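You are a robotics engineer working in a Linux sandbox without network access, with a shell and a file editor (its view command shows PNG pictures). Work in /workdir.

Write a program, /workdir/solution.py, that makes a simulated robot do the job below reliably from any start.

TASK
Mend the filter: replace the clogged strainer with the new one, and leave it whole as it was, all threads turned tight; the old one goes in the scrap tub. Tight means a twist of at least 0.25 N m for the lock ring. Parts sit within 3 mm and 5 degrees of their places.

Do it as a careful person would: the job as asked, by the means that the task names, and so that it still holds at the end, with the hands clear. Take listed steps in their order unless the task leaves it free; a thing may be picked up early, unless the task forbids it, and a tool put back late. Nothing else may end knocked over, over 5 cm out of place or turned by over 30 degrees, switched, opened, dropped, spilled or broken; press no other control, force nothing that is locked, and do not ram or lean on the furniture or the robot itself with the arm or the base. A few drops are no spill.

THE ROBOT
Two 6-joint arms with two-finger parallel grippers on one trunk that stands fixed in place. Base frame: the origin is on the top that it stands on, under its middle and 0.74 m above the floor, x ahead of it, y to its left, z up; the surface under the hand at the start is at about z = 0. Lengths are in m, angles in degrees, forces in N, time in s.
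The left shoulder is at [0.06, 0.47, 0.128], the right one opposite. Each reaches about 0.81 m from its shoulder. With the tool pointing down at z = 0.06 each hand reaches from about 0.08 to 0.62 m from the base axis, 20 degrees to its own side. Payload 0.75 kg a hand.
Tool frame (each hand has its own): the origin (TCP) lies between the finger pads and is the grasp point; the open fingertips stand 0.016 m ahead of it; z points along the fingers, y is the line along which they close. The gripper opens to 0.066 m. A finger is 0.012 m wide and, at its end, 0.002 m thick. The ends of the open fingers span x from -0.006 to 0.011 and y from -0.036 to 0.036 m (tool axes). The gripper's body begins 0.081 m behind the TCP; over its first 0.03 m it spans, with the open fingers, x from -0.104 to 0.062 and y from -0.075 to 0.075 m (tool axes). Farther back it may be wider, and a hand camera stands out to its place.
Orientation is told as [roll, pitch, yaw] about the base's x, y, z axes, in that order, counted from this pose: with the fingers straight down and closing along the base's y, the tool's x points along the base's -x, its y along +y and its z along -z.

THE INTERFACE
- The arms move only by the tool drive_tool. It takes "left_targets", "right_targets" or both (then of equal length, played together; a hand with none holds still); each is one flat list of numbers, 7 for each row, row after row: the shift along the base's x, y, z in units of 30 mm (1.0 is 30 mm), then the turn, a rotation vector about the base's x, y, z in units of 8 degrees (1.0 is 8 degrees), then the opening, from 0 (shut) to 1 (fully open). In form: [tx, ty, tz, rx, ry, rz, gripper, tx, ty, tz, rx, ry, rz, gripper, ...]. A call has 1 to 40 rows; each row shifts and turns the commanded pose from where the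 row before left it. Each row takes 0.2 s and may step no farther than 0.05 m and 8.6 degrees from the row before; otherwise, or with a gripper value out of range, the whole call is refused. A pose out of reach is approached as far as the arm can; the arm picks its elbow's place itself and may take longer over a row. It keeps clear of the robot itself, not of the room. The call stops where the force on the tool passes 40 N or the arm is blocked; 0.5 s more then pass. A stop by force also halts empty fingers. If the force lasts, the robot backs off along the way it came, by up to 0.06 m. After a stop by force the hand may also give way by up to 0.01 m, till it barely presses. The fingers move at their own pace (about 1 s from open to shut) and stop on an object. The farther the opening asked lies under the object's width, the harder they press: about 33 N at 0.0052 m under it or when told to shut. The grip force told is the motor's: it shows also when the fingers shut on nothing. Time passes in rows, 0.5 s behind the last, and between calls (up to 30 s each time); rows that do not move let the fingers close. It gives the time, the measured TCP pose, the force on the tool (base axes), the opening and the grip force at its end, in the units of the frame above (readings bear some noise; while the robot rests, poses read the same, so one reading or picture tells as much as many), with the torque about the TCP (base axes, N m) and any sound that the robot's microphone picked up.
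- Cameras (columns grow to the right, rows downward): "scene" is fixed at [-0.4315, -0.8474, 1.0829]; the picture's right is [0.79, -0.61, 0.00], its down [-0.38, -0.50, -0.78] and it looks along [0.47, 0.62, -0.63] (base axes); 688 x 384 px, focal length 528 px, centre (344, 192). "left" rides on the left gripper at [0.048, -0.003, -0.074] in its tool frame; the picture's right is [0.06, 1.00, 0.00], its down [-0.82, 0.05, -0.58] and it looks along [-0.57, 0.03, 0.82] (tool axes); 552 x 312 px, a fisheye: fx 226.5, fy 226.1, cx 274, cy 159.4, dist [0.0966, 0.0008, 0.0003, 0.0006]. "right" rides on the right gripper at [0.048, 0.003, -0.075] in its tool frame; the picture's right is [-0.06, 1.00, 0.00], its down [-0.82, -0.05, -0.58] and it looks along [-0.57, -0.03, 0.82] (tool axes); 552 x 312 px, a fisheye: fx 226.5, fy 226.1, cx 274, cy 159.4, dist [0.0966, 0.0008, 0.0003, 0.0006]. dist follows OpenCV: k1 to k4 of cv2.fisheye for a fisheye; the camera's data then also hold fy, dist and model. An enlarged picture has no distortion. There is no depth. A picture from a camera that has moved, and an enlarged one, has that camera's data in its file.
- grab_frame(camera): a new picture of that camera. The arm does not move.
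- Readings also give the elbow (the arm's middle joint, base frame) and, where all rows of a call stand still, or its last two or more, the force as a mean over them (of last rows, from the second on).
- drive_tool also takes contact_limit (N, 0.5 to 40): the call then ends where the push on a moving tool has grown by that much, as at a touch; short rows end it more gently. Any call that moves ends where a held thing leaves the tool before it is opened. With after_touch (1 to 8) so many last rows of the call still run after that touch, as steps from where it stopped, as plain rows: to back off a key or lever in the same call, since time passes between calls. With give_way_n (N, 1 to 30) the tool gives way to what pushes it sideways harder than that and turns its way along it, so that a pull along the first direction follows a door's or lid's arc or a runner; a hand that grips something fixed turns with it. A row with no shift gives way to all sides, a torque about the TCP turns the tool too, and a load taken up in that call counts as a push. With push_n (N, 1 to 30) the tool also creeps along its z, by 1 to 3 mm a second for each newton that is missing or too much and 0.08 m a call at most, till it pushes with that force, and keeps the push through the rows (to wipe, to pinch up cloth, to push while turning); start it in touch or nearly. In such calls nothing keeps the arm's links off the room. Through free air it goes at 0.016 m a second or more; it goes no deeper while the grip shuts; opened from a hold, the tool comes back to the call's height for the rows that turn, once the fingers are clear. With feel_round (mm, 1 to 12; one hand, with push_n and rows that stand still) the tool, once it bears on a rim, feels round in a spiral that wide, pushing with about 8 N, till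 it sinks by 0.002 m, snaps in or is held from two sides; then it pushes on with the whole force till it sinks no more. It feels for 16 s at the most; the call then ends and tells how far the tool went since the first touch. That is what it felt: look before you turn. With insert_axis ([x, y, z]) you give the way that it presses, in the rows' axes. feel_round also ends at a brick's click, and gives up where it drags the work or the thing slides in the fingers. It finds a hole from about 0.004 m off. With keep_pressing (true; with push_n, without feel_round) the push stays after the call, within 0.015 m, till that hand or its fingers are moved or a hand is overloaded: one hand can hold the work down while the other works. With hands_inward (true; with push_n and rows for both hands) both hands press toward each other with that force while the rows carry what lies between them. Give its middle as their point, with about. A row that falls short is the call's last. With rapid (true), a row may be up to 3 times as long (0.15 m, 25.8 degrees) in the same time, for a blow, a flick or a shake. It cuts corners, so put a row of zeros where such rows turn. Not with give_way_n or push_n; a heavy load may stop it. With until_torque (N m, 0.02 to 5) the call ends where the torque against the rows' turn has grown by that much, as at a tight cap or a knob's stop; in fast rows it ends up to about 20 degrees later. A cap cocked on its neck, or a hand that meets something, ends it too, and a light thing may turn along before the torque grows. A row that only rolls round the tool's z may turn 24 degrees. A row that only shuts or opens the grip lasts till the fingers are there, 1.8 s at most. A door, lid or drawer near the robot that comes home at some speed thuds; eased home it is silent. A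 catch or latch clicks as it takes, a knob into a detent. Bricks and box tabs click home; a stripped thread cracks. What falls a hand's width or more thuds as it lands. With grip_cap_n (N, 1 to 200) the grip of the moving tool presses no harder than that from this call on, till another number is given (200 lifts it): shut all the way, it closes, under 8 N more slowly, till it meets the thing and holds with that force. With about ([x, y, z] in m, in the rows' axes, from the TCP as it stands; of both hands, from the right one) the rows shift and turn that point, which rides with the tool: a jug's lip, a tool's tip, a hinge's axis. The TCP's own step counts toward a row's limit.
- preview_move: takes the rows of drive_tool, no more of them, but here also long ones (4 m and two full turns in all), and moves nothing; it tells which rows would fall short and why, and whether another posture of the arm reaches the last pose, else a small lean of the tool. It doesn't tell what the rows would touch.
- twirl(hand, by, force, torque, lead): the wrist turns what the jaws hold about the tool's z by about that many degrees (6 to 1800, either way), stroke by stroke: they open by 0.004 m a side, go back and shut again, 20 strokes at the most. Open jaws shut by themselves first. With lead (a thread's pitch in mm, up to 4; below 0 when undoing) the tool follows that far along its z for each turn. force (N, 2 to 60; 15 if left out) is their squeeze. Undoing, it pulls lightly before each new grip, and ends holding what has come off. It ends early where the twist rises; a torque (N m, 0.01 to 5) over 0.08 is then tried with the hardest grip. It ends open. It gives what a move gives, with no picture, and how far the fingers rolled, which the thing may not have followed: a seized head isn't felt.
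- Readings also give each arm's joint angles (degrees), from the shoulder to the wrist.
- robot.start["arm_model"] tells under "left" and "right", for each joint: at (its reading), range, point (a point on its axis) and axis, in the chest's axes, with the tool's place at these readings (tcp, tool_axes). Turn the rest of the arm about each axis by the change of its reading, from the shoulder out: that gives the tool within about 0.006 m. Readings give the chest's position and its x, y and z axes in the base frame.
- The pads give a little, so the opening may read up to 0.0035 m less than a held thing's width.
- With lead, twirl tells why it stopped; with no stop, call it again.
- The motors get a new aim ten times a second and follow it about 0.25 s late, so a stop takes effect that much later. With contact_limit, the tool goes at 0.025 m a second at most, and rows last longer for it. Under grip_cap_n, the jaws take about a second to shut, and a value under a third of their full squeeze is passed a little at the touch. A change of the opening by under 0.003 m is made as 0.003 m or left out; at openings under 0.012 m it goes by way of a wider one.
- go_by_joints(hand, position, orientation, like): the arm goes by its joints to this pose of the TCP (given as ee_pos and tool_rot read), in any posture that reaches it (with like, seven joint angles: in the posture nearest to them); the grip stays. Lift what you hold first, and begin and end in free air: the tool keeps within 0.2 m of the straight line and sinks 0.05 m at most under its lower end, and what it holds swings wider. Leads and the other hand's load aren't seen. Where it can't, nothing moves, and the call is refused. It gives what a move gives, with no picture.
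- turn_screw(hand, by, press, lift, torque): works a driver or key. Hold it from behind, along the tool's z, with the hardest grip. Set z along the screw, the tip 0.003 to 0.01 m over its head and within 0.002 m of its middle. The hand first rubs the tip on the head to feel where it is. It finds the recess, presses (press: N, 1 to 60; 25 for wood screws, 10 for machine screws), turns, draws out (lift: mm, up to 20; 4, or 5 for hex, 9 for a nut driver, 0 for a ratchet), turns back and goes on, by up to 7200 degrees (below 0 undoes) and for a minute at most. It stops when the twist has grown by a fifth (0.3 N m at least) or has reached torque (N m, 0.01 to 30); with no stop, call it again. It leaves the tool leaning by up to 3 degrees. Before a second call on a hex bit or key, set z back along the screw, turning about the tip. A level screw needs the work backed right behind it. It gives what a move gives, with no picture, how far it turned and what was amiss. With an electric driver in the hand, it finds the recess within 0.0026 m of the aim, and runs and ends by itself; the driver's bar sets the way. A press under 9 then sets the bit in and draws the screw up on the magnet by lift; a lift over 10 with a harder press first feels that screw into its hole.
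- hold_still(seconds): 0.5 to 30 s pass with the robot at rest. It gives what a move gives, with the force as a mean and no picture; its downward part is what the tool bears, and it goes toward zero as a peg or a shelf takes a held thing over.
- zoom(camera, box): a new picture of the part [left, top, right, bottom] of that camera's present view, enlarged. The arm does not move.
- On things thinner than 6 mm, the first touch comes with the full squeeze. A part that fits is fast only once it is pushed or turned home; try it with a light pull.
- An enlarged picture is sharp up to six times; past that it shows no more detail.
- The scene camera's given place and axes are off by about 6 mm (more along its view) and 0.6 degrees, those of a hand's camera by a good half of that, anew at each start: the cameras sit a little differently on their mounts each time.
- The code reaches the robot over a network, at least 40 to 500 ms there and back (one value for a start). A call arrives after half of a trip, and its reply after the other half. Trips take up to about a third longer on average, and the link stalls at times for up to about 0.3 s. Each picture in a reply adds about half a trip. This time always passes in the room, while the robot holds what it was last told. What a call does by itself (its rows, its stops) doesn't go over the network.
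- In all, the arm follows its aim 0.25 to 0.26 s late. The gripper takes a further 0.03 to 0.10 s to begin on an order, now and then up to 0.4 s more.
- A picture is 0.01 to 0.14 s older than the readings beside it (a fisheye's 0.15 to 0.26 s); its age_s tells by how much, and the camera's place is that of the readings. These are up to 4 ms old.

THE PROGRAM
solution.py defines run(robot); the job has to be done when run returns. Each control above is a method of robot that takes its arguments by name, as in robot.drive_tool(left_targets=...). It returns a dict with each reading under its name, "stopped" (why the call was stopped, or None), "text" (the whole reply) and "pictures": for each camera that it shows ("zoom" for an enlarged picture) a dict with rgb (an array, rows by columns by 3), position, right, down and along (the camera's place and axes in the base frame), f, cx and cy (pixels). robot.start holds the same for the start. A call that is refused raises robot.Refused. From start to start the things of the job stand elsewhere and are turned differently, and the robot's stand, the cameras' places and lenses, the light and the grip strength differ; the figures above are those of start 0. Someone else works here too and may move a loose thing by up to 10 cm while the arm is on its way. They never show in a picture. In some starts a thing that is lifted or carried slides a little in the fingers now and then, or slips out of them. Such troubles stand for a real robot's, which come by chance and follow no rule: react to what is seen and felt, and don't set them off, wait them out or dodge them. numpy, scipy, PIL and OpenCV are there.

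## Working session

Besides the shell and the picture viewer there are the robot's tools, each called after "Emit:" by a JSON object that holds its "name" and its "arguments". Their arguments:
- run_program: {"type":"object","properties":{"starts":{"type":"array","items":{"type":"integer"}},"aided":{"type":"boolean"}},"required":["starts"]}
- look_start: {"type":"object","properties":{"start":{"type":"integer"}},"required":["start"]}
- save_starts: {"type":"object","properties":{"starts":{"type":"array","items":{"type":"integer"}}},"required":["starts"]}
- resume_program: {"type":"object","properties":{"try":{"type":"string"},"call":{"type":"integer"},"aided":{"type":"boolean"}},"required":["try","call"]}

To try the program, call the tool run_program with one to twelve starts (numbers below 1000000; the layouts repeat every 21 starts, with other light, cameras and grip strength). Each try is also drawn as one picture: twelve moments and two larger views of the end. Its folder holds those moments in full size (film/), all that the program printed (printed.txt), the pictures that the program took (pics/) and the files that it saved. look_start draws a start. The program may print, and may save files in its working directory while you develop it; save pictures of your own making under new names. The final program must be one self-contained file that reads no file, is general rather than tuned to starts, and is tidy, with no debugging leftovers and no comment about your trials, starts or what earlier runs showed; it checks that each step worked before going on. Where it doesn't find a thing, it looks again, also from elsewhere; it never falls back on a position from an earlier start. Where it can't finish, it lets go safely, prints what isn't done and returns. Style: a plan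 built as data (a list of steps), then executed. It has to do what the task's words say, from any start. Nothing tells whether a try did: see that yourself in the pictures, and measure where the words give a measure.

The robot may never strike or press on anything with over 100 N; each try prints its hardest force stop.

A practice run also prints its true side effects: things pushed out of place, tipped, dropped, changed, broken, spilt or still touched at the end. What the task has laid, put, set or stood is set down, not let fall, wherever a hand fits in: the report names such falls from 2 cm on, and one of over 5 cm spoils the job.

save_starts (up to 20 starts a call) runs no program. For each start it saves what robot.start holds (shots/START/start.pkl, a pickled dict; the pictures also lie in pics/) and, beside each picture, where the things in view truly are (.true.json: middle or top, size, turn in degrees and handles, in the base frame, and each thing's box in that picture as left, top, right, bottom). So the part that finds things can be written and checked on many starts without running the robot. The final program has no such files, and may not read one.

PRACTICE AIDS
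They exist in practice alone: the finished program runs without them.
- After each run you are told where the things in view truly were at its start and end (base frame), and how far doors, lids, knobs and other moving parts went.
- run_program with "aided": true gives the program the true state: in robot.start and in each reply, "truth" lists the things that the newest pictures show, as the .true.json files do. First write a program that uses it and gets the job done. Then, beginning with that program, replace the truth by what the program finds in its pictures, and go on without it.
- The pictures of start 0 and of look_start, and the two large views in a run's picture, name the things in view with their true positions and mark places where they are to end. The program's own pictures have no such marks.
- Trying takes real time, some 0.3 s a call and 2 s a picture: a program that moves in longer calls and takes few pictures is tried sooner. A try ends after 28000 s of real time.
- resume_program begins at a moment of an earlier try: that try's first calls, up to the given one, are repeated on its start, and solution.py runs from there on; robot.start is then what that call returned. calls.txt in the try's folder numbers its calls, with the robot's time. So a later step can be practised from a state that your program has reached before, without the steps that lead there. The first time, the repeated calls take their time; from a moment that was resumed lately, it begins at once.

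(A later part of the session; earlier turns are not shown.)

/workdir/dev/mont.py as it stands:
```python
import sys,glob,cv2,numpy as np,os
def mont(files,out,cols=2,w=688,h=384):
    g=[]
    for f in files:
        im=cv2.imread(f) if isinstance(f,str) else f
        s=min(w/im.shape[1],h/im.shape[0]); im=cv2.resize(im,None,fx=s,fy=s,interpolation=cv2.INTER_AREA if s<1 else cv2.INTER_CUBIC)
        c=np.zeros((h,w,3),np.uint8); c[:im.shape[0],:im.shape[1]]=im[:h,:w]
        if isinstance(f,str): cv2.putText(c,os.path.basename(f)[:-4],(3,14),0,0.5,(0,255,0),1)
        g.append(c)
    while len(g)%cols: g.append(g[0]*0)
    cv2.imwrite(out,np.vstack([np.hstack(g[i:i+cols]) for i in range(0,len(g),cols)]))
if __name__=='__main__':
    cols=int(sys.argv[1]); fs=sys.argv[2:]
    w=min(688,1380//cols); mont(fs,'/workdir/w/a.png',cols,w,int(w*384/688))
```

Emit:
{"name": "run_program", "arguments": {"starts": [1,2,3,9,10,12,14,16,18,23,36,64], "aided": true}}

```text
start 1: the program ran to its end; ended at 63 s after 37 calls; force stops 0; side effects: none; picture: runs/018_start1/film.png
truly, at the start (base frame, m): filter canister middle [0.254, 0.066, 0.058], turned -108.0 degrees; strainer middle [0.141, -0.206, 0.018], turned 85.0 degrees; filter lid middle [0.254, 0.066, 0.136], turned -108.0 degrees; lock ring middle [0.254, 0.066, 0.112], turned -108.0 degrees; red magnet middle [0.254, 0.066, 0.111], turned -108.0 degrees; scrap tub top [0.221, 0.273, 0.004], turned -81.0 degrees; service board middle [0.315, -0.204, 0.027], turned -96.0 degrees; scrap tub middle [0.221, 0.273, 0.025], turned -81.0 degrees; leaflet middle [0.514, 0.375, 0.133], turned -103.0 degrees
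truly, at the end (base frame, m): filter canister middle [0.254, 0.066, 0.058], turned -108.0 degrees; strainer middle [0.141, -0.206, 0.018], turned 85.0 degrees; filter lid middle [0.254, 0.066, 0.136], turned -108.0 degrees; lock ring middle [0.254, 0.066, 0.112], turned -108.0 degrees; red magnet middle [0.254, 0.066, 0.111], turned -108.0 degrees; scrap tub top [0.221, 0.273, 0.004], turned -81.0 degrees; service board middle [0.315, -0.204, 0.027], turned -96.0 degrees; scrap tub middle [0.221, 0.273, 0.025], turned -81.0 degrees; leaflet middle [0.514, 0.375, 0.133], turned -103.0 degrees

start 2: the program ran to its end; ended at 41 s after 27 calls; force stops 0; side effects: none; picture: runs/018_start2/film.png
truly, at the start (base frame, m): filter canister middle [0.291, 0.056, 0.058], turned -81.0 degrees; strainer middle [0.312, -0.221, 0.069], turned 66.0 degrees; filter lid middle [0.291, 0.056, 0.136], turned -81.0 degrees; lock ring middle [0.291, 0.056, 0.112], turned -81.0 degrees; red magnet middle [0.291, 0.056, 0.111], turned -81.0 degrees; scrap tub top [0.273, 0.308, 0.004], turned -94.0 degrees; scrap tub middle [0.273, 0.308, 0.025], turned -94.0 degrees; service board middle [0.305, -0.227, 0.027], turned -112.0 degrees; leaflet middle [0.574, 0.426, 0.133], turned -99.0 degrees
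truly, at the end (base frame, m): filter canister middle [0.291, 0.056, 0.058], turned -81.0 degrees; strainer middle [0.312, -0.221, 0.069], turned 66.0 degrees; filter lid middle [0.291, 0.056, 0.136], turned -81.0 degrees; lock ring middle [0.291, 0.056, 0.112], turned -81.0 degrees; red magnet middle [0.291, 0.056, 0.111], turned -81.0 degrees; scrap tub top [0.273, 0.308, 0.004], turned -94.0 degrees; service board middle [0.305, -0.227, 0.027], turned -112.0 degrees; scrap tub middle [0.273, 0.308, 0.025], turned -94.0 degrees

start 3: the program ran to its end; ended at 29 s after 27 calls; force stops 0; side effects: none; picture: runs/018_start3/film.png
truly, at the start (base frame, m): filter canister middle [0.257, 0.055, 0.058], turned -93.0 degrees; strainer middle [0.124, -0.248, 0.069], turned -157.0 degrees; filter lid middle [0.257, 0.055, 0.136], turned -93.0 degrees; lock ring middle [0.257, 0.055, 0.112], turned -93.0 degrees; red magnet middle [0.257, 0.055, 0.111], turned -93.0 degrees; scrap tub top [0.169, 0.248, 0.004], turned -82.0 degrees; leaflet middle [0.436, 0.415, 0.133], turned -81.0 degrees; scrap tub middle [0.169, 0.248, 0.025], turned -82.0 degrees; plug middle [0.592, -0.66, 0.134], turned -90.0 degrees; service board middle [0.191, -0.229, 0.027], turned -66.0 degrees
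truly, at the end (base frame, m): filter canister middle [0.257, 0.055, 0.058], turned -93.0 degrees; strainer middle [0.124, -0.248, 0.069], turned -157.0 degrees; filter lid middle [0.257, 0.055, 0.136], turned -93.0 degrees; lock ring middle [0.257, 0.055, 0.112], turned -93.0 degrees; red magnet middle [0.257, 0.055, 0.111], turned -93.0 degrees; scrap tub top [0.169, 0.248, 0.004], turned -82.0 degrees; service board middle [0.191, -0.229, 0.027], turned -66.0 degrees; scrap tub middle [0.169, 0.248, 0.025], turned -82.0 degrees; leaflet middle [0.436, 0.415, 0.133], turned -81.0 degrees

start 9: the program ran to its end; ended at 33 s after 27 calls; force stops 0; side effects: none; picture: runs/018_start9/film.png
truly, at the start (base frame, m): filter canister middle [0.273, 0.076, 0.058], turned -94.0 degrees; strainer middle [0.307, -0.178, 0.069], turned -13.0 degrees; filter lid middle [0.273, 0.076, 0.136], turned -94.0 degrees; lock ring middle [0.273, 0.076, 0.112], turned -94.0 degrees; red magnet middle [0.273, 0.076, 0.111], turned -94.0 degrees; scrap tub top [0.263, 0.296, 0.004], turned -85.0 degrees; scrap tub middle [0.263, 0.296, 0.025], turned -85.0 degrees; leaflet middle [0.491, 0.416, 0.133], turned -93.0 degrees; service board middle [0.294, -0.219, 0.027], turned -114.0 degrees
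truly, at the end (base frame, m): filter canister middle [0.273, 0.076, 0.058], turned -94.0 degrees; strainer middle [0.307, -0.178, 0.069], turned -13.0 degrees; filter lid middle [0.273, 0.076, 0.136], turned -94.0 degrees; lock ring middle [0.273, 0.076, 0.112], turned -94.0 degrees; red magnet middle [0.273, 0.076, 0.111], turned -94.0 degrees; scrap tub top [0.263, 0.296, 0.004], turned -85.0 degrees; service board middle [0.294, -0.219, 0.027], turned -114.0 degrees; scrap tub middle [0.263, 0.296, 0.025], turned -85.0 degrees

start 10: the program ran to its end; ended at 31 s after 27 calls; force stops 0; side effects: none; picture: runs/018_start10/film.png
truly, at the start (base frame, m): filter canister middle [0.212, -0.009, 0.058], turned -109.0 degrees; strainer middle [0.094, -0.252, 0.069], turned -154.0 degrees; filter lid middle [0.212, -0.009, 0.136], turned -109.0 degrees; lock ring middle [0.212, -0.009, 0.112], turned -109.0 degrees; red magnet middle [0.212, -0.009, 0.111], turned -109.0 degrees; scrap tub top [0.118, 0.206, 0.004], turned -88.0 degrees; leaflet middle [0.351, 0.317, 0.133], turned -87.0 degrees; scrap tub middle [0.118, 0.206, 0.025], turned -88.0 degrees; service board middle [0.16, -0.257, 0.027], turned -99.0 degrees
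truly, at the end (base frame, m): filter canister middle [0.212, -0.009, 0.058], turned -109.0 degrees; strainer middle [0.094, -0.252, 0.069], turned -154.0 degrees; filter lid middle [0.212, -0.009, 0.136], turned -109.0 degrees; lock ring middle [0.212, -0.009, 0.112], turned -109.0 degrees; red magnet middle [0.212, -0.009, 0.111], turned -109.0 degrees; scrap tub top [0.118, 0.206, 0.004], turned -88.0 degrees; scrap tub middle [0.118, 0.206, 0.025], turned -88.0 degrees; leaflet middle [0.351, 0.317, 0.133], turned -87.0 degrees; service board middle [0.16, -0.257, 0.027], turned -99.0 degrees

start 12: the program ran to its end; ended at 73 s after 38 calls; force stops 0; side effects: none; picture: runs/018_start12/film.png
truly, at the start (base frame, m): filter canister middle [0.186, 0.079, 0.058], turned -86.0 degrees; strainer middle [0.032, -0.245, 0.019], turned -93.0 degrees; filter lid middle [0.186, 0.079, 0.136], turned -86.0 degrees; lock ring middle [0.186, 0.079, 0.112], turned -86.0 degrees; red magnet middle [0.186, 0.079, 0.111], turned -86.0 degrees; scrap tub top [0.163, 0.283, 0.004], turned -85.0 degrees; leaflet middle [0.425, 0.358, 0.133], turned -96.0 degrees; scrap tub middle [0.163, 0.283, 0.025], turned -85.0 degrees; service board middle [0.217, -0.235, 0.027], turned -92.0 degrees; plug middle [0.592, -0.66, 0.134], turned -90.0 degrees
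truly, at the end (base frame, m): filter canister middle [0.186, 0.079, 0.058], turned -86.0 degrees; strainer middle [0.032, -0.245, 0.019], turned -93.0 degrees; filter lid middle [0.186, 0.079, 0.136], turned -86.0 degrees; lock ring middle [0.186, 0.079, 0.112], turned -86.0 degrees; red magnet middle [0.186, 0.079, 0.111], turned -86.0 degrees; scrap tub top [0.163, 0.283, 0.004], turned -85.0 degrees; service board middle [0.217, -0.235, 0.027], turned -92.0 degrees; scrap tub middle [0.163, 0.283, 0.025], turned -85.0 degrees; leaflet middle [0.425, 0.358, 0.133], turned -96.0 degrees

start 14: the program ran to its end; ended at 34 s after 27 calls; force stops 0; side effects: none; picture: runs/018_start14/film.png
truly, at the start (base frame, m): filter canister middle [0.317, 0.078, 0.058], turned -76.0 degrees; strainer middle [0.172, -0.122, 0.069], turned -165.0 degrees; filter lid middle [0.317, 0.078, 0.136], turned -76.0 degrees; lock ring middle [0.317, 0.078, 0.112], turned -76.0 degrees; red magnet middle [0.317, 0.078, 0.111], turned -76.0 degrees; scrap tub top [0.214, 0.304, 0.004], turned -72.0 degrees; scrap tub middle [0.214, 0.304, 0.025], turned -72.0 degrees; leaflet middle [0.479, 0.426, 0.133], turned -108.0 degrees; service board middle [0.25, -0.2, 0.027], turned -92.0 degrees; plug middle [0.642, -0.66, 0.134], turned -90.0 degrees
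truly, at the end (base frame, m): filter canister middle [0.317, 0.078, 0.058], turned -76.0 degrees; strainer middle [0.172, -0.122, 0.069], turned -165.0 degrees; filter lid middle [0.317, 0.078, 0.136], turned -76.0 degrees; lock ring middle [0.317, 0.078, 0.112], turned -76.0 degrees; red magnet middle [0.317, 0.078, 0.111], turned -76.0 degrees; scrap tub top [0.214, 0.304, 0.004], turned -72.0 degrees; service board middle [0.25, -0.2, 0.027], turned -92.0 degrees; scrap tub middle [0.214, 0.304, 0.025], turned -72.0 degrees

start 16: the program ran to its end; ended at 32 s after 27 calls; force stops 0; side effects: none; picture: runs/018_start16/film.png
truly, at the start (base frame, m): filter canister middle [0.223, 0.004, 0.058], turned -92.0 degrees; strainer middle [0.287, -0.189, 0.069], turned -40.0 degrees; filter lid middle [0.223, 0.004, 0.136], turned -92.0 degrees; lock ring middle [0.223, 0.004, 0.112], turned -92.0 degrees; red magnet middle [0.223, 0.004, 0.111], turned -92.0 degrees; scrap tub top [0.224, 0.221, 0.004], turned -83.0 degrees; leaflet middle [0.455, 0.38, 0.133], turned -101.0 degrees; scrap tub middle [0.224, 0.221, 0.025], turned -83.0 degrees; service board middle [0.266, -0.255, 0.027], turned -89.0 degrees
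truly, at the end (base frame, m): filter canister middle [0.223, 0.004, 0.058], turned -92.0 degrees; strainer middle [0.287, -0.189, 0.069], turned -40.0 degrees; filter lid middle [0.223, 0.004, 0.136], turned -92.0 degrees; lock ring middle [0.223, 0.004, 0.112], turned -92.0 degrees; red magnet middle [0.223, 0.004, 0.111], turned -92.0 degrees; scrap tub top [0.224, 0.221, 0.004], turned -83.0 degrees; scrap tub middle [0.224, 0.221, 0.025], turned -83.0 degrees; service board middle [0.266, -0.255, 0.027], turned -89.0 degrees; leaflet middle [0.455, 0.38, 0.133], turned -101.0 degrees

start 18: the program ran to its end; ended at 68 s after 38 calls; force stops 0; side effects: none; picture: runs/018_start18/film.png
truly, at the start (base frame, m): filter canister middle [0.245, 0.008, 0.058], turned -73.0 degrees; strainer middle [0.31, -0.084, 0.018], turned 167.0 degrees; filter lid middle [0.245, 0.008, 0.136], turned -73.0 degrees; lock ring middle [0.245, 0.008, 0.112], turned -73.0 degrees; red magnet middle [0.245, 0.008, 0.111], turned -73.0 degrees; scrap tub top [0.213, 0.219, 0.004], turned -79.0 degrees; leaflet middle [0.444, 0.383, 0.133], turned -100.0 degrees; scrap tub middle [0.213, 0.219, 0.025], turned -79.0 degrees; service board middle [0.24, -0.247, 0.027], turned -89.0 degrees
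truly, at the end (base frame, m): filter canister middle [0.245, 0.008, 0.058], turned -73.0 degrees; strainer middle [0.31, -0.084, 0.018], turned 167.0 degrees; filter lid middle [0.245, 0.008, 0.136], turned -73.0 degrees; lock ring middle [0.245, 0.008, 0.112], turned -73.0 degrees; red magnet middle [0.245, 0.008, 0.111], turned -73.0 degrees; scrap tub top [0.213, 0.219, 0.004], turned -79.0 degrees; scrap tub middle [0.213, 0.219, 0.025], turned -79.0 degrees; service board middle [0.24, -0.247, 0.027], turned -89.0 degrees; leaflet middle [0.444, 0.383, 0.133], turned -100.0 degrees

start 23: the program ran to its end; ended at 35 s after 27 calls; force stops 0; side effects: none; picture: runs/018_start23/film.png
truly, at the start (base frame, m): filter canister middle [0.291, 0.056, 0.058], turned -81.0 degrees; strainer middle [0.312, -0.221, 0.069], turned 66.0 degrees; filter lid middle [0.291, 0.056, 0.136], turned -81.0 degrees; lock ring middle [0.291, 0.056, 0.112], turned -81.0 degrees; red magnet middle [0.291, 0.056, 0.111], turned -81.0 degrees; scrap tub top [0.273, 0.308, 0.004], turned -94.0 degrees; scrap tub middle [0.273, 0.308, 0.025], turned -94.0 degrees; leaflet middle [0.574, 0.426, 0.133], turned -99.0 degrees; service board middle [0.305, -0.227, 0.027], turned -112.0 degrees
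truly, at the end (base frame, m): filter canister middle [0.291, 0.056, 0.058], turned -81.0 degrees; strainer middle [0.312, -0.221, 0.069], turned 66.0 degrees; filter lid middle [0.291, 0.056, 0.136], turned -81.0 degrees; lock ring middle [0.291, 0.056, 0.112], turned -81.0 degrees; red magnet middle [0.291, 0.056, 0.111], turned -81.0 degrees; scrap tub top [0.273, 0.308, 0.004], turned -94.0 degrees; service board middle [0.305, -0.227, 0.027], turned -112.0 degrees; scrap tub middle [0.273, 0.308, 0.025], turned -94.0 degrees

start 36: the program ran to its end; ended at 59 s after 37 calls; force stops 0; side effects: none; picture: runs/018_start36/film.png
truly, at the start (base frame, m): filter canister middle [0.27, 0.091, 0.058], turned -91.0 degrees; strainer middle [0.122, -0.258, 0.019], turned 99.0 degrees; filter lid middle [0.27, 0.091, 0.136], turned -91.0 degrees; lock ring middle [0.27, 0.091, 0.112], turned -91.0 degrees; red magnet middle [0.27, 0.091, 0.111], turned -91.0 degrees; scrap tub top [0.274, 0.298, 0.004], turned -96.0 degrees; scrap tub middle [0.274, 0.298, 0.025], turned -96.0 degrees; leaflet middle [0.552, 0.379, 0.133], turned -106.0 degrees; service board middle [0.309, -0.222, 0.027], turned -84.0 degrees
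truly, at the end (base frame, m): filter canister middle [0.27, 0.091, 0.058], turned -91.0 degrees; strainer middle [0.122, -0.258, 0.019], turned 99.0 degrees; filter lid middle [0.27, 0.091, 0.136], turned -91.0 degrees; lock ring middle [0.27, 0.091, 0.112], turned -91.0 degrees; red magnet middle [0.27, 0.091, 0.111], turned -91.0 degrees; scrap tub top [0.274, 0.298, 0.004], turned -96.0 degrees; service board middle [0.309, -0.222, 0.027], turned -84.0 degrees; scrap tub middle [0.274, 0.298, 0.025], turned -96.0 degrees

start 64: the program ran to its end; ended at 58 s after 37 calls; force stops 0; side effects: none; picture: runs/018_start64/film.png
truly, at the start (base frame, m): filter canister middle [0.254, 0.066, 0.058], turned -108.0 degrees; strainer middle [0.141, -0.206, 0.018], turned 85.0 degrees; filter lid middle [0.254, 0.066, 0.136], turned -108.0 degrees; lock ring middle [0.254, 0.066, 0.112], turned -108.0 degrees; red magnet middle [0.254, 0.066, 0.111], turned -108.0 degrees; scrap tub top [0.221, 0.273, 0.004], turned -81.0 degrees; leaflet middle [0.514, 0.375, 0.133], turned -103.0 degrees; scrap tub middle [0.221, 0.273, 0.025], turned -81.0 degrees; service board middle [0.315, -0.204, 0.027], turned -96.0 degrees; plug middle [0.642, -0.66, 0.134], turned -90.0 degrees
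truly, at the end (base frame, m): filter canister middle [0.254, 0.066, 0.058], turned -108.0 degrees; strainer middle [0.141, -0.206, 0.018], turned 85.0 degrees; filter lid middle [0.254, 0.066, 0.136], turned -108.0 degrees; lock ring middle [0.254, 0.066, 0.112], turned -108.0 degrees; red magnet middle [0.254, 0.066, 0.111], turned -108.0 degrees; scrap tub top [0.221, 0.273, 0.004], turned -81.0 degrees; service board middle [0.315, -0.204, 0.027], turned -96.0 degrees; scrap tub middle [0.221, 0.273, 0.025], turned -81.0 degrees; leaflet middle [0.514, 0.375, 0.133], turned -103.0 degrees
```

```bash
cd /workdir; for d in runs/017*; do echo $d $(grep small $d/out.txt | sed 's/.*miss \[//; s/\].*//' | python3 -c "
import sys,numpy as np
a=np.array([[float(x) for x in l.split()] for l in sys.stdin]); print(np.sqrt((a**2).mean(0)).round(1),np.abs(a).max(0))") $(grep -v small $d/out.txt | cut -c1-150); done; python3 - <<'EOF'
import sys,glob; sys.path.insert(0,'/workdir/dev')
from mont import mont
fs=[]
for s in (1,12,14,16,18,23):
    fs+=[f for f in sorted(glob.glob(f'/workdir/runs/017_start{s}/pics/*.png'))[3:] if 'zoom' not in f]
mont(fs,'/workdir/w/a.png',5,320,181)
EOF
```

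```text
runs/017*grep: runs/017*/out.txt: No such file or directory
<string>:3: RuntimeWarning: Mean of empty slice.
numpy/_core/_methods.py:144: RuntimeWarning: invalid value encountered in scalar divide
  ret = ret.dtype.type(ret / rcount)
Traceback (most recent call last):
  File "<string>", line 3, in <module>
    a=np.array([[float(x) for x in l.split()] for l in sys.stdin]); print(np.sqrt((a**2).mean(0)).round(1),np.abs(a).max(0))
                                                                                                           ~~~~~~~~~~~~~^^^
ValueError: zero-size array to reduction operation maximum which has no identity
grep: runs/017*/out.txt: No such file or directory
Traceback (most recent call last):
  File "<stdin>", line 6, in <module>
  File "/workdir/dev/mont.py", line 11, in mont
    cv2.imwrite(out,np.vstack([np.hstack(g[i:i+cols]) for i in range(0,len(g),cols)]))
                    ~~~~~~~~~^^^^^^^^^^^^^^^^^^^^^^^^^^^^^^^^^^^^^^^^^^^^^^^^^^^^^^^^
ValueError: need at least one array to concatenate
```

View /workdir/w/a.png

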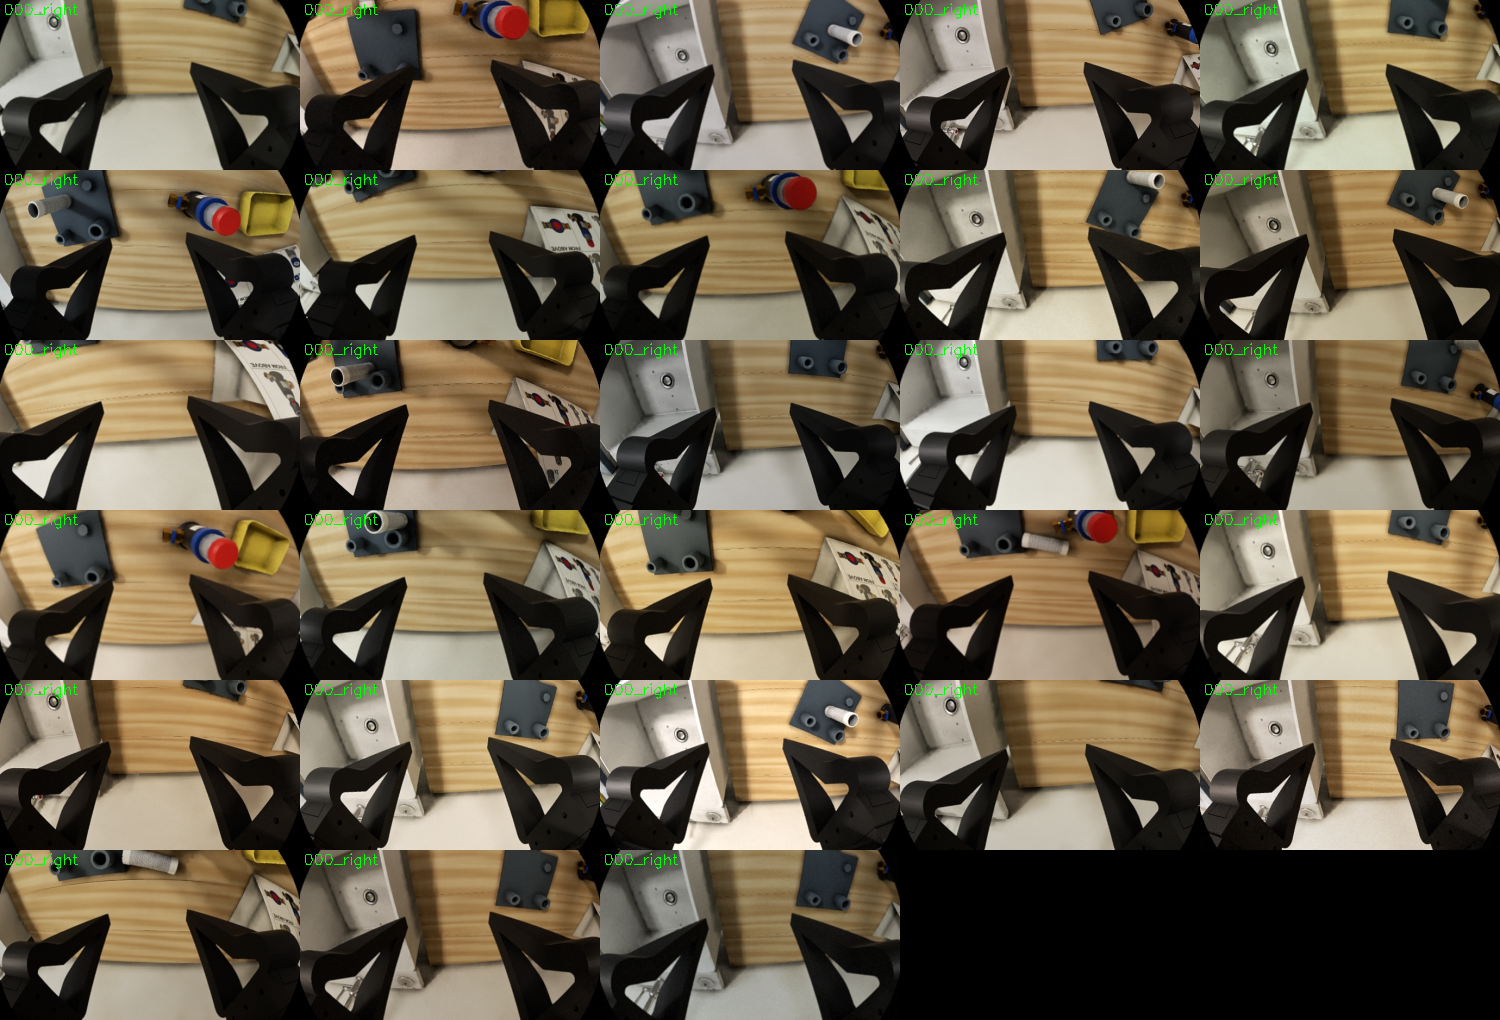

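```bash
cd /workdir && ls -la . src dev w | head -150
```

```text
.:
total 88
drwxr-xr-x 10 agent agent  4096 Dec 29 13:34 .
drwxr-xr-x 22 root  root   4096 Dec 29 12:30 ..
drwxr-xr-x  2 agent agent  4096 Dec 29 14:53 __pycache__
drwxr-xr-x  2 agent agent  4096 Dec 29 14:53 dev
drwxr-xr-x  2 agent agent  4096 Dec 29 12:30 pics
drwxr-xr-x 32 agent agent  4096 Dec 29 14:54 runs
drwxr-xr-x 30 agent agent  4096 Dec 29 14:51 shots
-rw-r--r--  1 agent agent 39710 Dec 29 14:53 solution.py
drwxr-xr-x  2 agent agent  4096 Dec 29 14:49 src
drwxr-xr-x  3 agent agent  4096 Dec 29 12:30 start0
drwxr-xr-x  2 agent agent  4096 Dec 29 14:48 w

dev:
total 124
drwxr-xr-x  2 agent agent 4096 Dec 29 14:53 .
drwxr-xr-x 10 agent agent 4096 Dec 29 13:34 ..
-rw-r--r--  1 agent agent  152 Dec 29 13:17 all.py
-rw-r--r--  1 agent agent 5562 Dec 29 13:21 base.py
-rwxr-xr-x  1 agent agent  161 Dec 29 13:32 build.sh
-rw-r--r--  1 agent agent 4775 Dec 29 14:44 dbg.py
-rw-r--r--  1 agent agent 1067 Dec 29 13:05 e1.py
-rw-r--r--  1 agent agent 1438 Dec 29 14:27 e10.py
-rw-r--r--  1 agent agent 1308 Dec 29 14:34 e11.py
-rw-r--r--  1 agent agent 2179 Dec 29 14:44 e12.py
-rw-r--r--  1 agent agent 1187 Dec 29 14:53 e13.py
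-rw-r--r--  1 agent agent 1374 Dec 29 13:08 e2.py
-rw-r--r--  1 agent agent 1892 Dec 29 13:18 e3.py
-rw-r--r--  1 agent agent 1439 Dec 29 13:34 e4.py
-rw-r--r--  1 agent agent 1017 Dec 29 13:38 e5.py
-rw-r--r--  1 agent agent 1696 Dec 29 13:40 e6.py
-rw-r--r--  1 agent agent  438 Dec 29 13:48 e7.py
-rw-r--r--  1 agent agent  818 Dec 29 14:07 e8.py
-rw-r--r--  1 agent agent 1144 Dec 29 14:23 e9.py
-rw-r--r--  1 agent agent  646 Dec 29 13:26 g.json
-rwxr-xr-x  1 agent agent  151 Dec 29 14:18 last.sh
-rw-r--r--  1 agent agent  314 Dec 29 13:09 m.py
-rw-r--r--  1 agent agent  755 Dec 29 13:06 mont.py
-rw-r--r--  1 agent agent  908 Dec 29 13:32 off.py
-rw-r--r--  1 agent agent 5086 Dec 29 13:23 shapes.py
-rw-r--r--  1 agent agent 3426 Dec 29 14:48 shp.py
-rw-r--r--  1 agent agent 8032 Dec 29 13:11 vis.py

src:
total 52
drwxr-xr-x  2 agent agent  4096 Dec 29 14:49 .
drwxr-xr-x 10 agent agent  4096 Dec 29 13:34 ..
-rw-r--r--  1 agent agent  3855 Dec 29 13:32 1geo.py
-rw-r--r--  1 agent agent  5536 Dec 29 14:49 2shapes.py
-rw-r--r--  1 agent agent  1512 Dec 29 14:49 2zparts.py
-rw-r--r--  1 agent agent 11093 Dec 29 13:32 3sight.py
-rw-r--r--  1 agent agent 10326 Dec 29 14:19 4arm.py
-rw-r--r--  1 agent agent  1426 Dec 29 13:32 5cell.py

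w:
total 12004
drwxr-xr-x  2 agent agent    4096 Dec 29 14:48 .
drwxr-xr-x 10 agent agent    4096 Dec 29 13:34 ..
-rw-r--r--  1 agent agent 2097099 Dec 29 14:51 a.png
-rw-r--r--  1 agent agent 1073800 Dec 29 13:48 b.png
-rw-r--r--  1 agent agent    1524 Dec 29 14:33 lay.py
-rw-r--r--  1 agent agent  383112 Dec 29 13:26 obs.pkl
-rw-r--r--  1 agent agent    1369 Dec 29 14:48 s1.py
-rw-r--r--  1 agent agent    1256 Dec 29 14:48 s2.py
-rw-r--r--  1 agent agent 2530688 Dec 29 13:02 sc0.png
-rw-r--r--  1 agent agent 2636245 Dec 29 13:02 sc12.png
-rw-r--r--  1 agent agent  882938 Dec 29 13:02 sc18.png
-rw-r--r--  1 agent agent 2647594 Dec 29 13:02 sc6.png
-rw-r--r--  1 agent agent    1165 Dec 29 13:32 t.py
-rw-r--r--  1 agent agent    2129 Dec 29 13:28 t2.py
```

```bash
cd /workdir && cat src/1geo.py src/2shapes.py src/2zparts.py
```

```text
"""Replace the strainer of a magnetic filter with two arms and their hand cameras.

Poses are 4 x 4 matrices in the base frame, in metres and radians; outlines of parts are in mm.
"""
import cv2
import numpy as np
from scipy.spatial import ConvexHull
from scipy.spatial.transform import Rotation

MM = 0.001
DEG = np.pi / 180
UP = np.array([0.0, 0.0, 1.0])
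TOOL_DOWN = np.diag([-1.0, 1.0, -1.0, 1.0])


class Trouble(Exception):
    """A step did not work."""


# ------------------------------------------------------------------------------------ geometry

def frame(place=(0, 0, 0), turn=(0, 0, 0)):
    """The pose at a place, turned by a rotation vector."""
    pose = np.eye(4)
    pose[:3, :3] = cv2.Rodrigues(np.array(turn, float))[0]
    pose[:3, 3] = place
    return pose


def inverse(pose):
    back = np.eye(4)
    back[:3, :3] = pose[:3, :3].T
    back[:3, 3] = -pose[:3, :3].T @ pose[:3, 3]
    return back


def carry(pose, points):
    return np.asarray(points, float) @ pose[:3, :3].T + pose[:3, 3]


def gap(start, end):
    """The shift and the rotation vector, in base axes, that lead from one pose to another."""
    turn = Rotation.from_matrix(end[:3, :3] @ start[:3, :3].T).as_rotvec()
    return np.r_[end[:3, 3] - start[:3, 3], turn]


def moved(pose, shift=(0, 0, 0), turn=(0, 0, 0), about=None):
    """The pose turned about a point (its own origin by default) and shifted, in base axes."""
    about = pose[:3, 3] if about is None else np.asarray(about)
    return frame(about + shift, turn) @ frame(-about) @ pose


def unit(vector):
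    return vector / (np.linalg.norm(vector, axis=-1, keepdims=True) + 1e-12)


def swing(start, end):
    """The smallest rotation vector that turns one direction into another."""
    normal = np.cross(start, end)
    return unit(normal) * np.arctan2(np.linalg.norm(normal), np.dot(start, end))


def heading(vector):
    return np.arctan2(vector[1], vector[0])


def level(angle):
    return np.array([np.cos(angle), np.sin(angle), 0.0])


def tool_pose(place, facing, lean=0.0):
    """Fingers down, the camera looking towards `facing`, the fingertips leaning that way."""
    return frame(place, UP * facing) @ frame(turn=(0, -lean, 0)) @ TOOL_DOWN


class Belief:
    """A joint Gaussian estimate of named groups of unknowns, each kept in units of its spread."""

    def __init__(self):
        self.mean, self.cov = np.zeros(0), np.zeros((0, 0))
        self.slots, self.spread = {}, {}

    def reset(self, name, spread):
        if name not in self.slots:
            self.slots[name] = np.arange(len(spread)) + len(self.mean)
            self.mean = np.pad(self.mean, (0, len(spread)))
            self.cov = np.pad(self.cov, (0, len(spread)))
        self.spread[name] = np.array(spread, float)
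        self.fade(name, 0.0)

    def fade(self, name, keep):
        """Keep only a share of what is known about a group."""
        slots = self.slots[name]
        self.mean[slots] *= keep
        self.cov[slots] *= keep
        self.cov[:, slots] *= keep
        self.cov[slots, slots] += 1 - keep ** 2

    def value(self, name, mean=None):
        return (self.mean if mean is None else mean)[self.slots[name]] * self.spread[name]

    def offset(self, name, mean=None):
        value = self.value(name, mean)
        return frame(value[:3], value[3:])

    def free(self, names):
        return np.concatenate([self.slots[n][self.spread[n] > 0] for n in dict.fromkeys(names)])

    def condition(self, slots, mean, cov):
        """Take over a new estimate of some unknowns and pass it on to the others."""
        old = self.cov[np.ix_(slots, slots)]
        gain = np.linalg.solve(old, self.cov[slots]).T
        self.mean = self.mean + gain @ (mean - self.mean[slots])
        self.cov = self.cov - gain @ (old - cov) @ gain.T
        self.cov = (self.cov + self.cov.T) / 2


# -------------------------------------------------------------------------------------- shapes

PAINTS = {
    "wood": (185, 150, 95), "red": (190, 25, 22), "blue": (15, 50, 135), "grey": (135, 135, 135),
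    "black": (25, 23, 21), "white": (215, 210, 200), "mesh": (170, 168, 162), "bore": (90, 88, 82),
    "slate": (60, 70, 78), "hole": (12, 14, 16), "dirt": (95, 48, 20),
}
PAINT_NAMES = list(PAINTS)
PAINT_COLOURS = np.array(list(PAINTS.values()), float)


class Lathe:
    """A solid of revolution about z, from rows of radius, height and the paint from there on."""

    def __init__(self, *rows):
        self.corners = np.array([row[:2] for row in rows], float) * MM
        paints = [rows[0][2]]
        for row in rows[1:-1]:
            paints.append(row[2] if len(row) > 2 else paints[-1])
        self.paints = np.array([PAINT_NAMES.index(paint) for paint in paints])
        self.start, self.end = self.corners[:-1], self.corners[1:]
        run = self.end - self.start
        self.flat = np.abs(run[:, 1]) < 1e-7
        self.slope = np.where(self.flat, 0, run[:, 0] / np.where(self.flat, 1, run[:, 1]))
        self.waist = self.start[:, 0] - self.slope * self.start[:, 1]
        self.low, self.high = np.minimum(self.start, self.end), np.maximum(self.start, self.end)
        radius, heights = self.corners[:, 0].max(), self.corners[:, 1]
        self.box = np.array([(x, y, z) for x in (-radius, radius) for y in (-radius, radius)
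                             for z in (heights.min(), heights.max())])

    def hit(self, eye, rays):
        """The distance to the first face along each ray, and that face."""
        rise, girth = rays[:, 2:], self.waist + self.slope * eye[2]
        a = (rays[:, :2] ** 2).sum(1)[:, None] - (self.slope * rise) ** 2
        b = (rays[:, :2] @ eye[:2])[:, None] - self.slope * rise * girth
        with np.errstate(all="ignore"):
            root = np.sqrt(b * b - a * (eye[:2] @ eye[:2] - girth ** 2))
            wall = np.stack([(-b - root) / a, (-b + root) / a])
            z = eye[2] + wall * rise
            inside = (z >= self.low[:, 1]) & (z <= self.high[:, 1]) & (wall > 0)
            wall = np.where(inside, wall, np.inf).min(0)
            disc = (self.start[:, 1] - eye[2]) / rise
            r = np.hypot(eye[0] + disc * rays[:, :1], eye[1] + disc * rays[:, 1:2])
            inside = (r >= self.low[:, 0]) & (r <= self.high[:, 0]) & (disc > 0)
        far = np.where(self.flat, np.where(inside, disc, np.inf), wall)
        return far.min(1), far.argmin(1)

    def edges(self, eye, spacing):
        """Points on its rims and on its contour as seen from the eye, with their tangents."""
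        points, tangents = [], []
        for r, z in self.corners[self.corners[:, 0] > 0]:
            a = np.linspace(0, 2 * np.pi, max(16, int(2 * np.pi * r / spacing)), endpoint=False)
            points.append(np.c_[r * np.cos(a), r * np.sin(a), np.full(len(a), z)])
            tangents.append(np.c_[-np.sin(a), np.cos(a), np.zeros(len(a))])
        for i in np.flatnonzero(~self.flat):
            cosine = (self.waist[i] + self.slope[i] * eye[2]) / max(np.hypot(*eye[:2]), 1e-9)
            count = int(np.linalg.norm(self.end[i] - self.start[i]) / spacing)
            if abs(cosine) < 1 and count:
                line = np.linspace(self.start[i], self.end[i], 2 * count + 1)[1::2]
                for a in heading(eye) + np.array([1, -1]) * np.arccos(cosine):
                    points.append(line[:, :1] * level(a) + line[:, 1:] * UP)
                    tangents.append(np.tile(self.slope[i] * level(a) + UP, (count, 1)))
        return np.vstack(points), unit(np.vstack(tangents))


class Block:
    """A convex solid, from its corners and the pairs of corners whose edges show."""

    def __init__(self, corners, lines, paint):
        self.box, self.lines = np.array(corners, float) * MM, lines
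        planes = ConvexHull(self.box).equations
        self.planes = planes[np.unique(planes.round(5), axis=0, return_index=True)[1]]
        self.paints = np.full(len(self.planes), PAINT_NAMES.index(paint))

    def hit(self, eye, rays):
        facing = rays @ self.planes[:, :3].T
        with np.errstate(all="ignore"):
            far = -(self.planes[:, :3] @ eye + self.planes[:, 3]) / facing
        entry = np.where(facing < 0, far, -np.inf)
        first, last = entry.max(1), np.where(facing > 0, far, np.inf).min(1)
        return np.where((first < last) & (first > 0), first, np.inf), entry.argmax(1)

    def edges(self, eye, spacing):
        points, tangents = [np.zeros((0, 3))], [np.zeros((0, 3))]
        for i, j in self.lines:
            count = max(1, int(np.linalg.norm(self.box[j] - self.box[i]) / spacing))
            points.append(np.linspace(self.box[i], self.box[j], 2 * count + 1)[1::2])
            tangents.append(np.tile(self.box[j] - self.box[i], (count, 1)))
        return np.vstack(points), unit(np.vstack(tangents))


def finger_shapes(side):
    """One finger in tool axes, its inner face at y = 0: the tip, and the root behind it."""
    tip = [(7.8, 1.8, 16.5), (7.8, 0, 16.5), (-2.05, 0, 16.5), (-2.05, 1.8, 16.5)]
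    middle = [(15.85, 20.4, -25), (12, 4, -25), (-16.95, 4, -25), (-16.95, 20.4, -25)]
    root = [(24, 34, -55), (24, 7, -55), (-28, 7, -55), (-28, 34, -55)]
    return [Block([(x, side * y, z) for x, y, z in corners], lines, "black") for corners, lines
            in ((tip + middle, [(0, 1), (1, 2), (2, 6), (0, 4)]), (middle + root, []))]


FINGERS = {side: finger_shapes(side) for side in (1, -1)}
CANISTER = Lathe((36, 0, "black"), (36, 5.8), (28.8, 11), (28.8, 100.7), (24.9, 100.7), (24.9, 114),
                 (23.8, 116), (21.9, 116), (19.7, 114.2, "hole"), (19.7, 12), (0, 12))
RING = Lathe((26.5, 17, "blue"), (26.5, 0), (29.6, 0), (29.6, 21), (22.2, 21), (22.2, 17))
LID = Lathe((0, 0, "grey"), (25, 0), (25, 3), (21.8, 3), (21.8, 38), (20.8, 39))
KNOB = Lathe((20, 39, "red"), (21.3, 39), (21.3, 51.6), (17.9, 55.8), (0, 55.8))
ROD = Lathe((0, -66.2, "grey"), (3.6, -66.2), (6.5, -63.5), (6.5, 0))
SHEATH = Lathe((0, 0, "black"), (7.7, 0), (11.4, 4), (11.4, 83.8), (12.3, 83.8), (14.8, 87.7), (14.8, 92),
               (17.9, 92), (17.9, 93.8), (16.6, 95.1), (12.4, 95.1), (12.4, 110), (9.7, 110),
               (7.7, 108, "hole"), (7.7, 10), (0, 10))
NEW_STRAINER, OLD_STRAINER = (
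    Lathe((15.4, 0, band), (18.4, 0), (18.4, 15.5), (17.8, 15.5, mesh), (17.8, 104, band), (18.5, 104),
          (18.5, 118.4), (16.9, 120), (15.4, 120, bore), (15.4, 0))
    for band, mesh, bore in (("white", "mesh", "bore"), ("dirt", "dirt", "hole")))
SQUARE = [(1, 1), (-1, 1), (-1, -1), (1, -1)]
PLATE = Block([(100 * x, 100 * y, z) for z in (0, 8.5) for x, y in SQUARE],
              [(k + i, k + (i + 1) % 4) for k in (0, 4) for i in range(4)], "slate")
WIDE_SOCKET = Lathe((20.7, 9, "slate"), (20.7, 54), (15.5, 54), (12.6, 50.8, "hole"), (12.6, 9))
NARROW_SOCKET = Lathe((16.45, 9, "slate"), (16.45, 54), (11.3, 54), (8.3, 50.8, "hole"), (8.3, 9))
STUB = Lathe((13.15, 9, "slate"), (13.15, 19), (0, 19))
```

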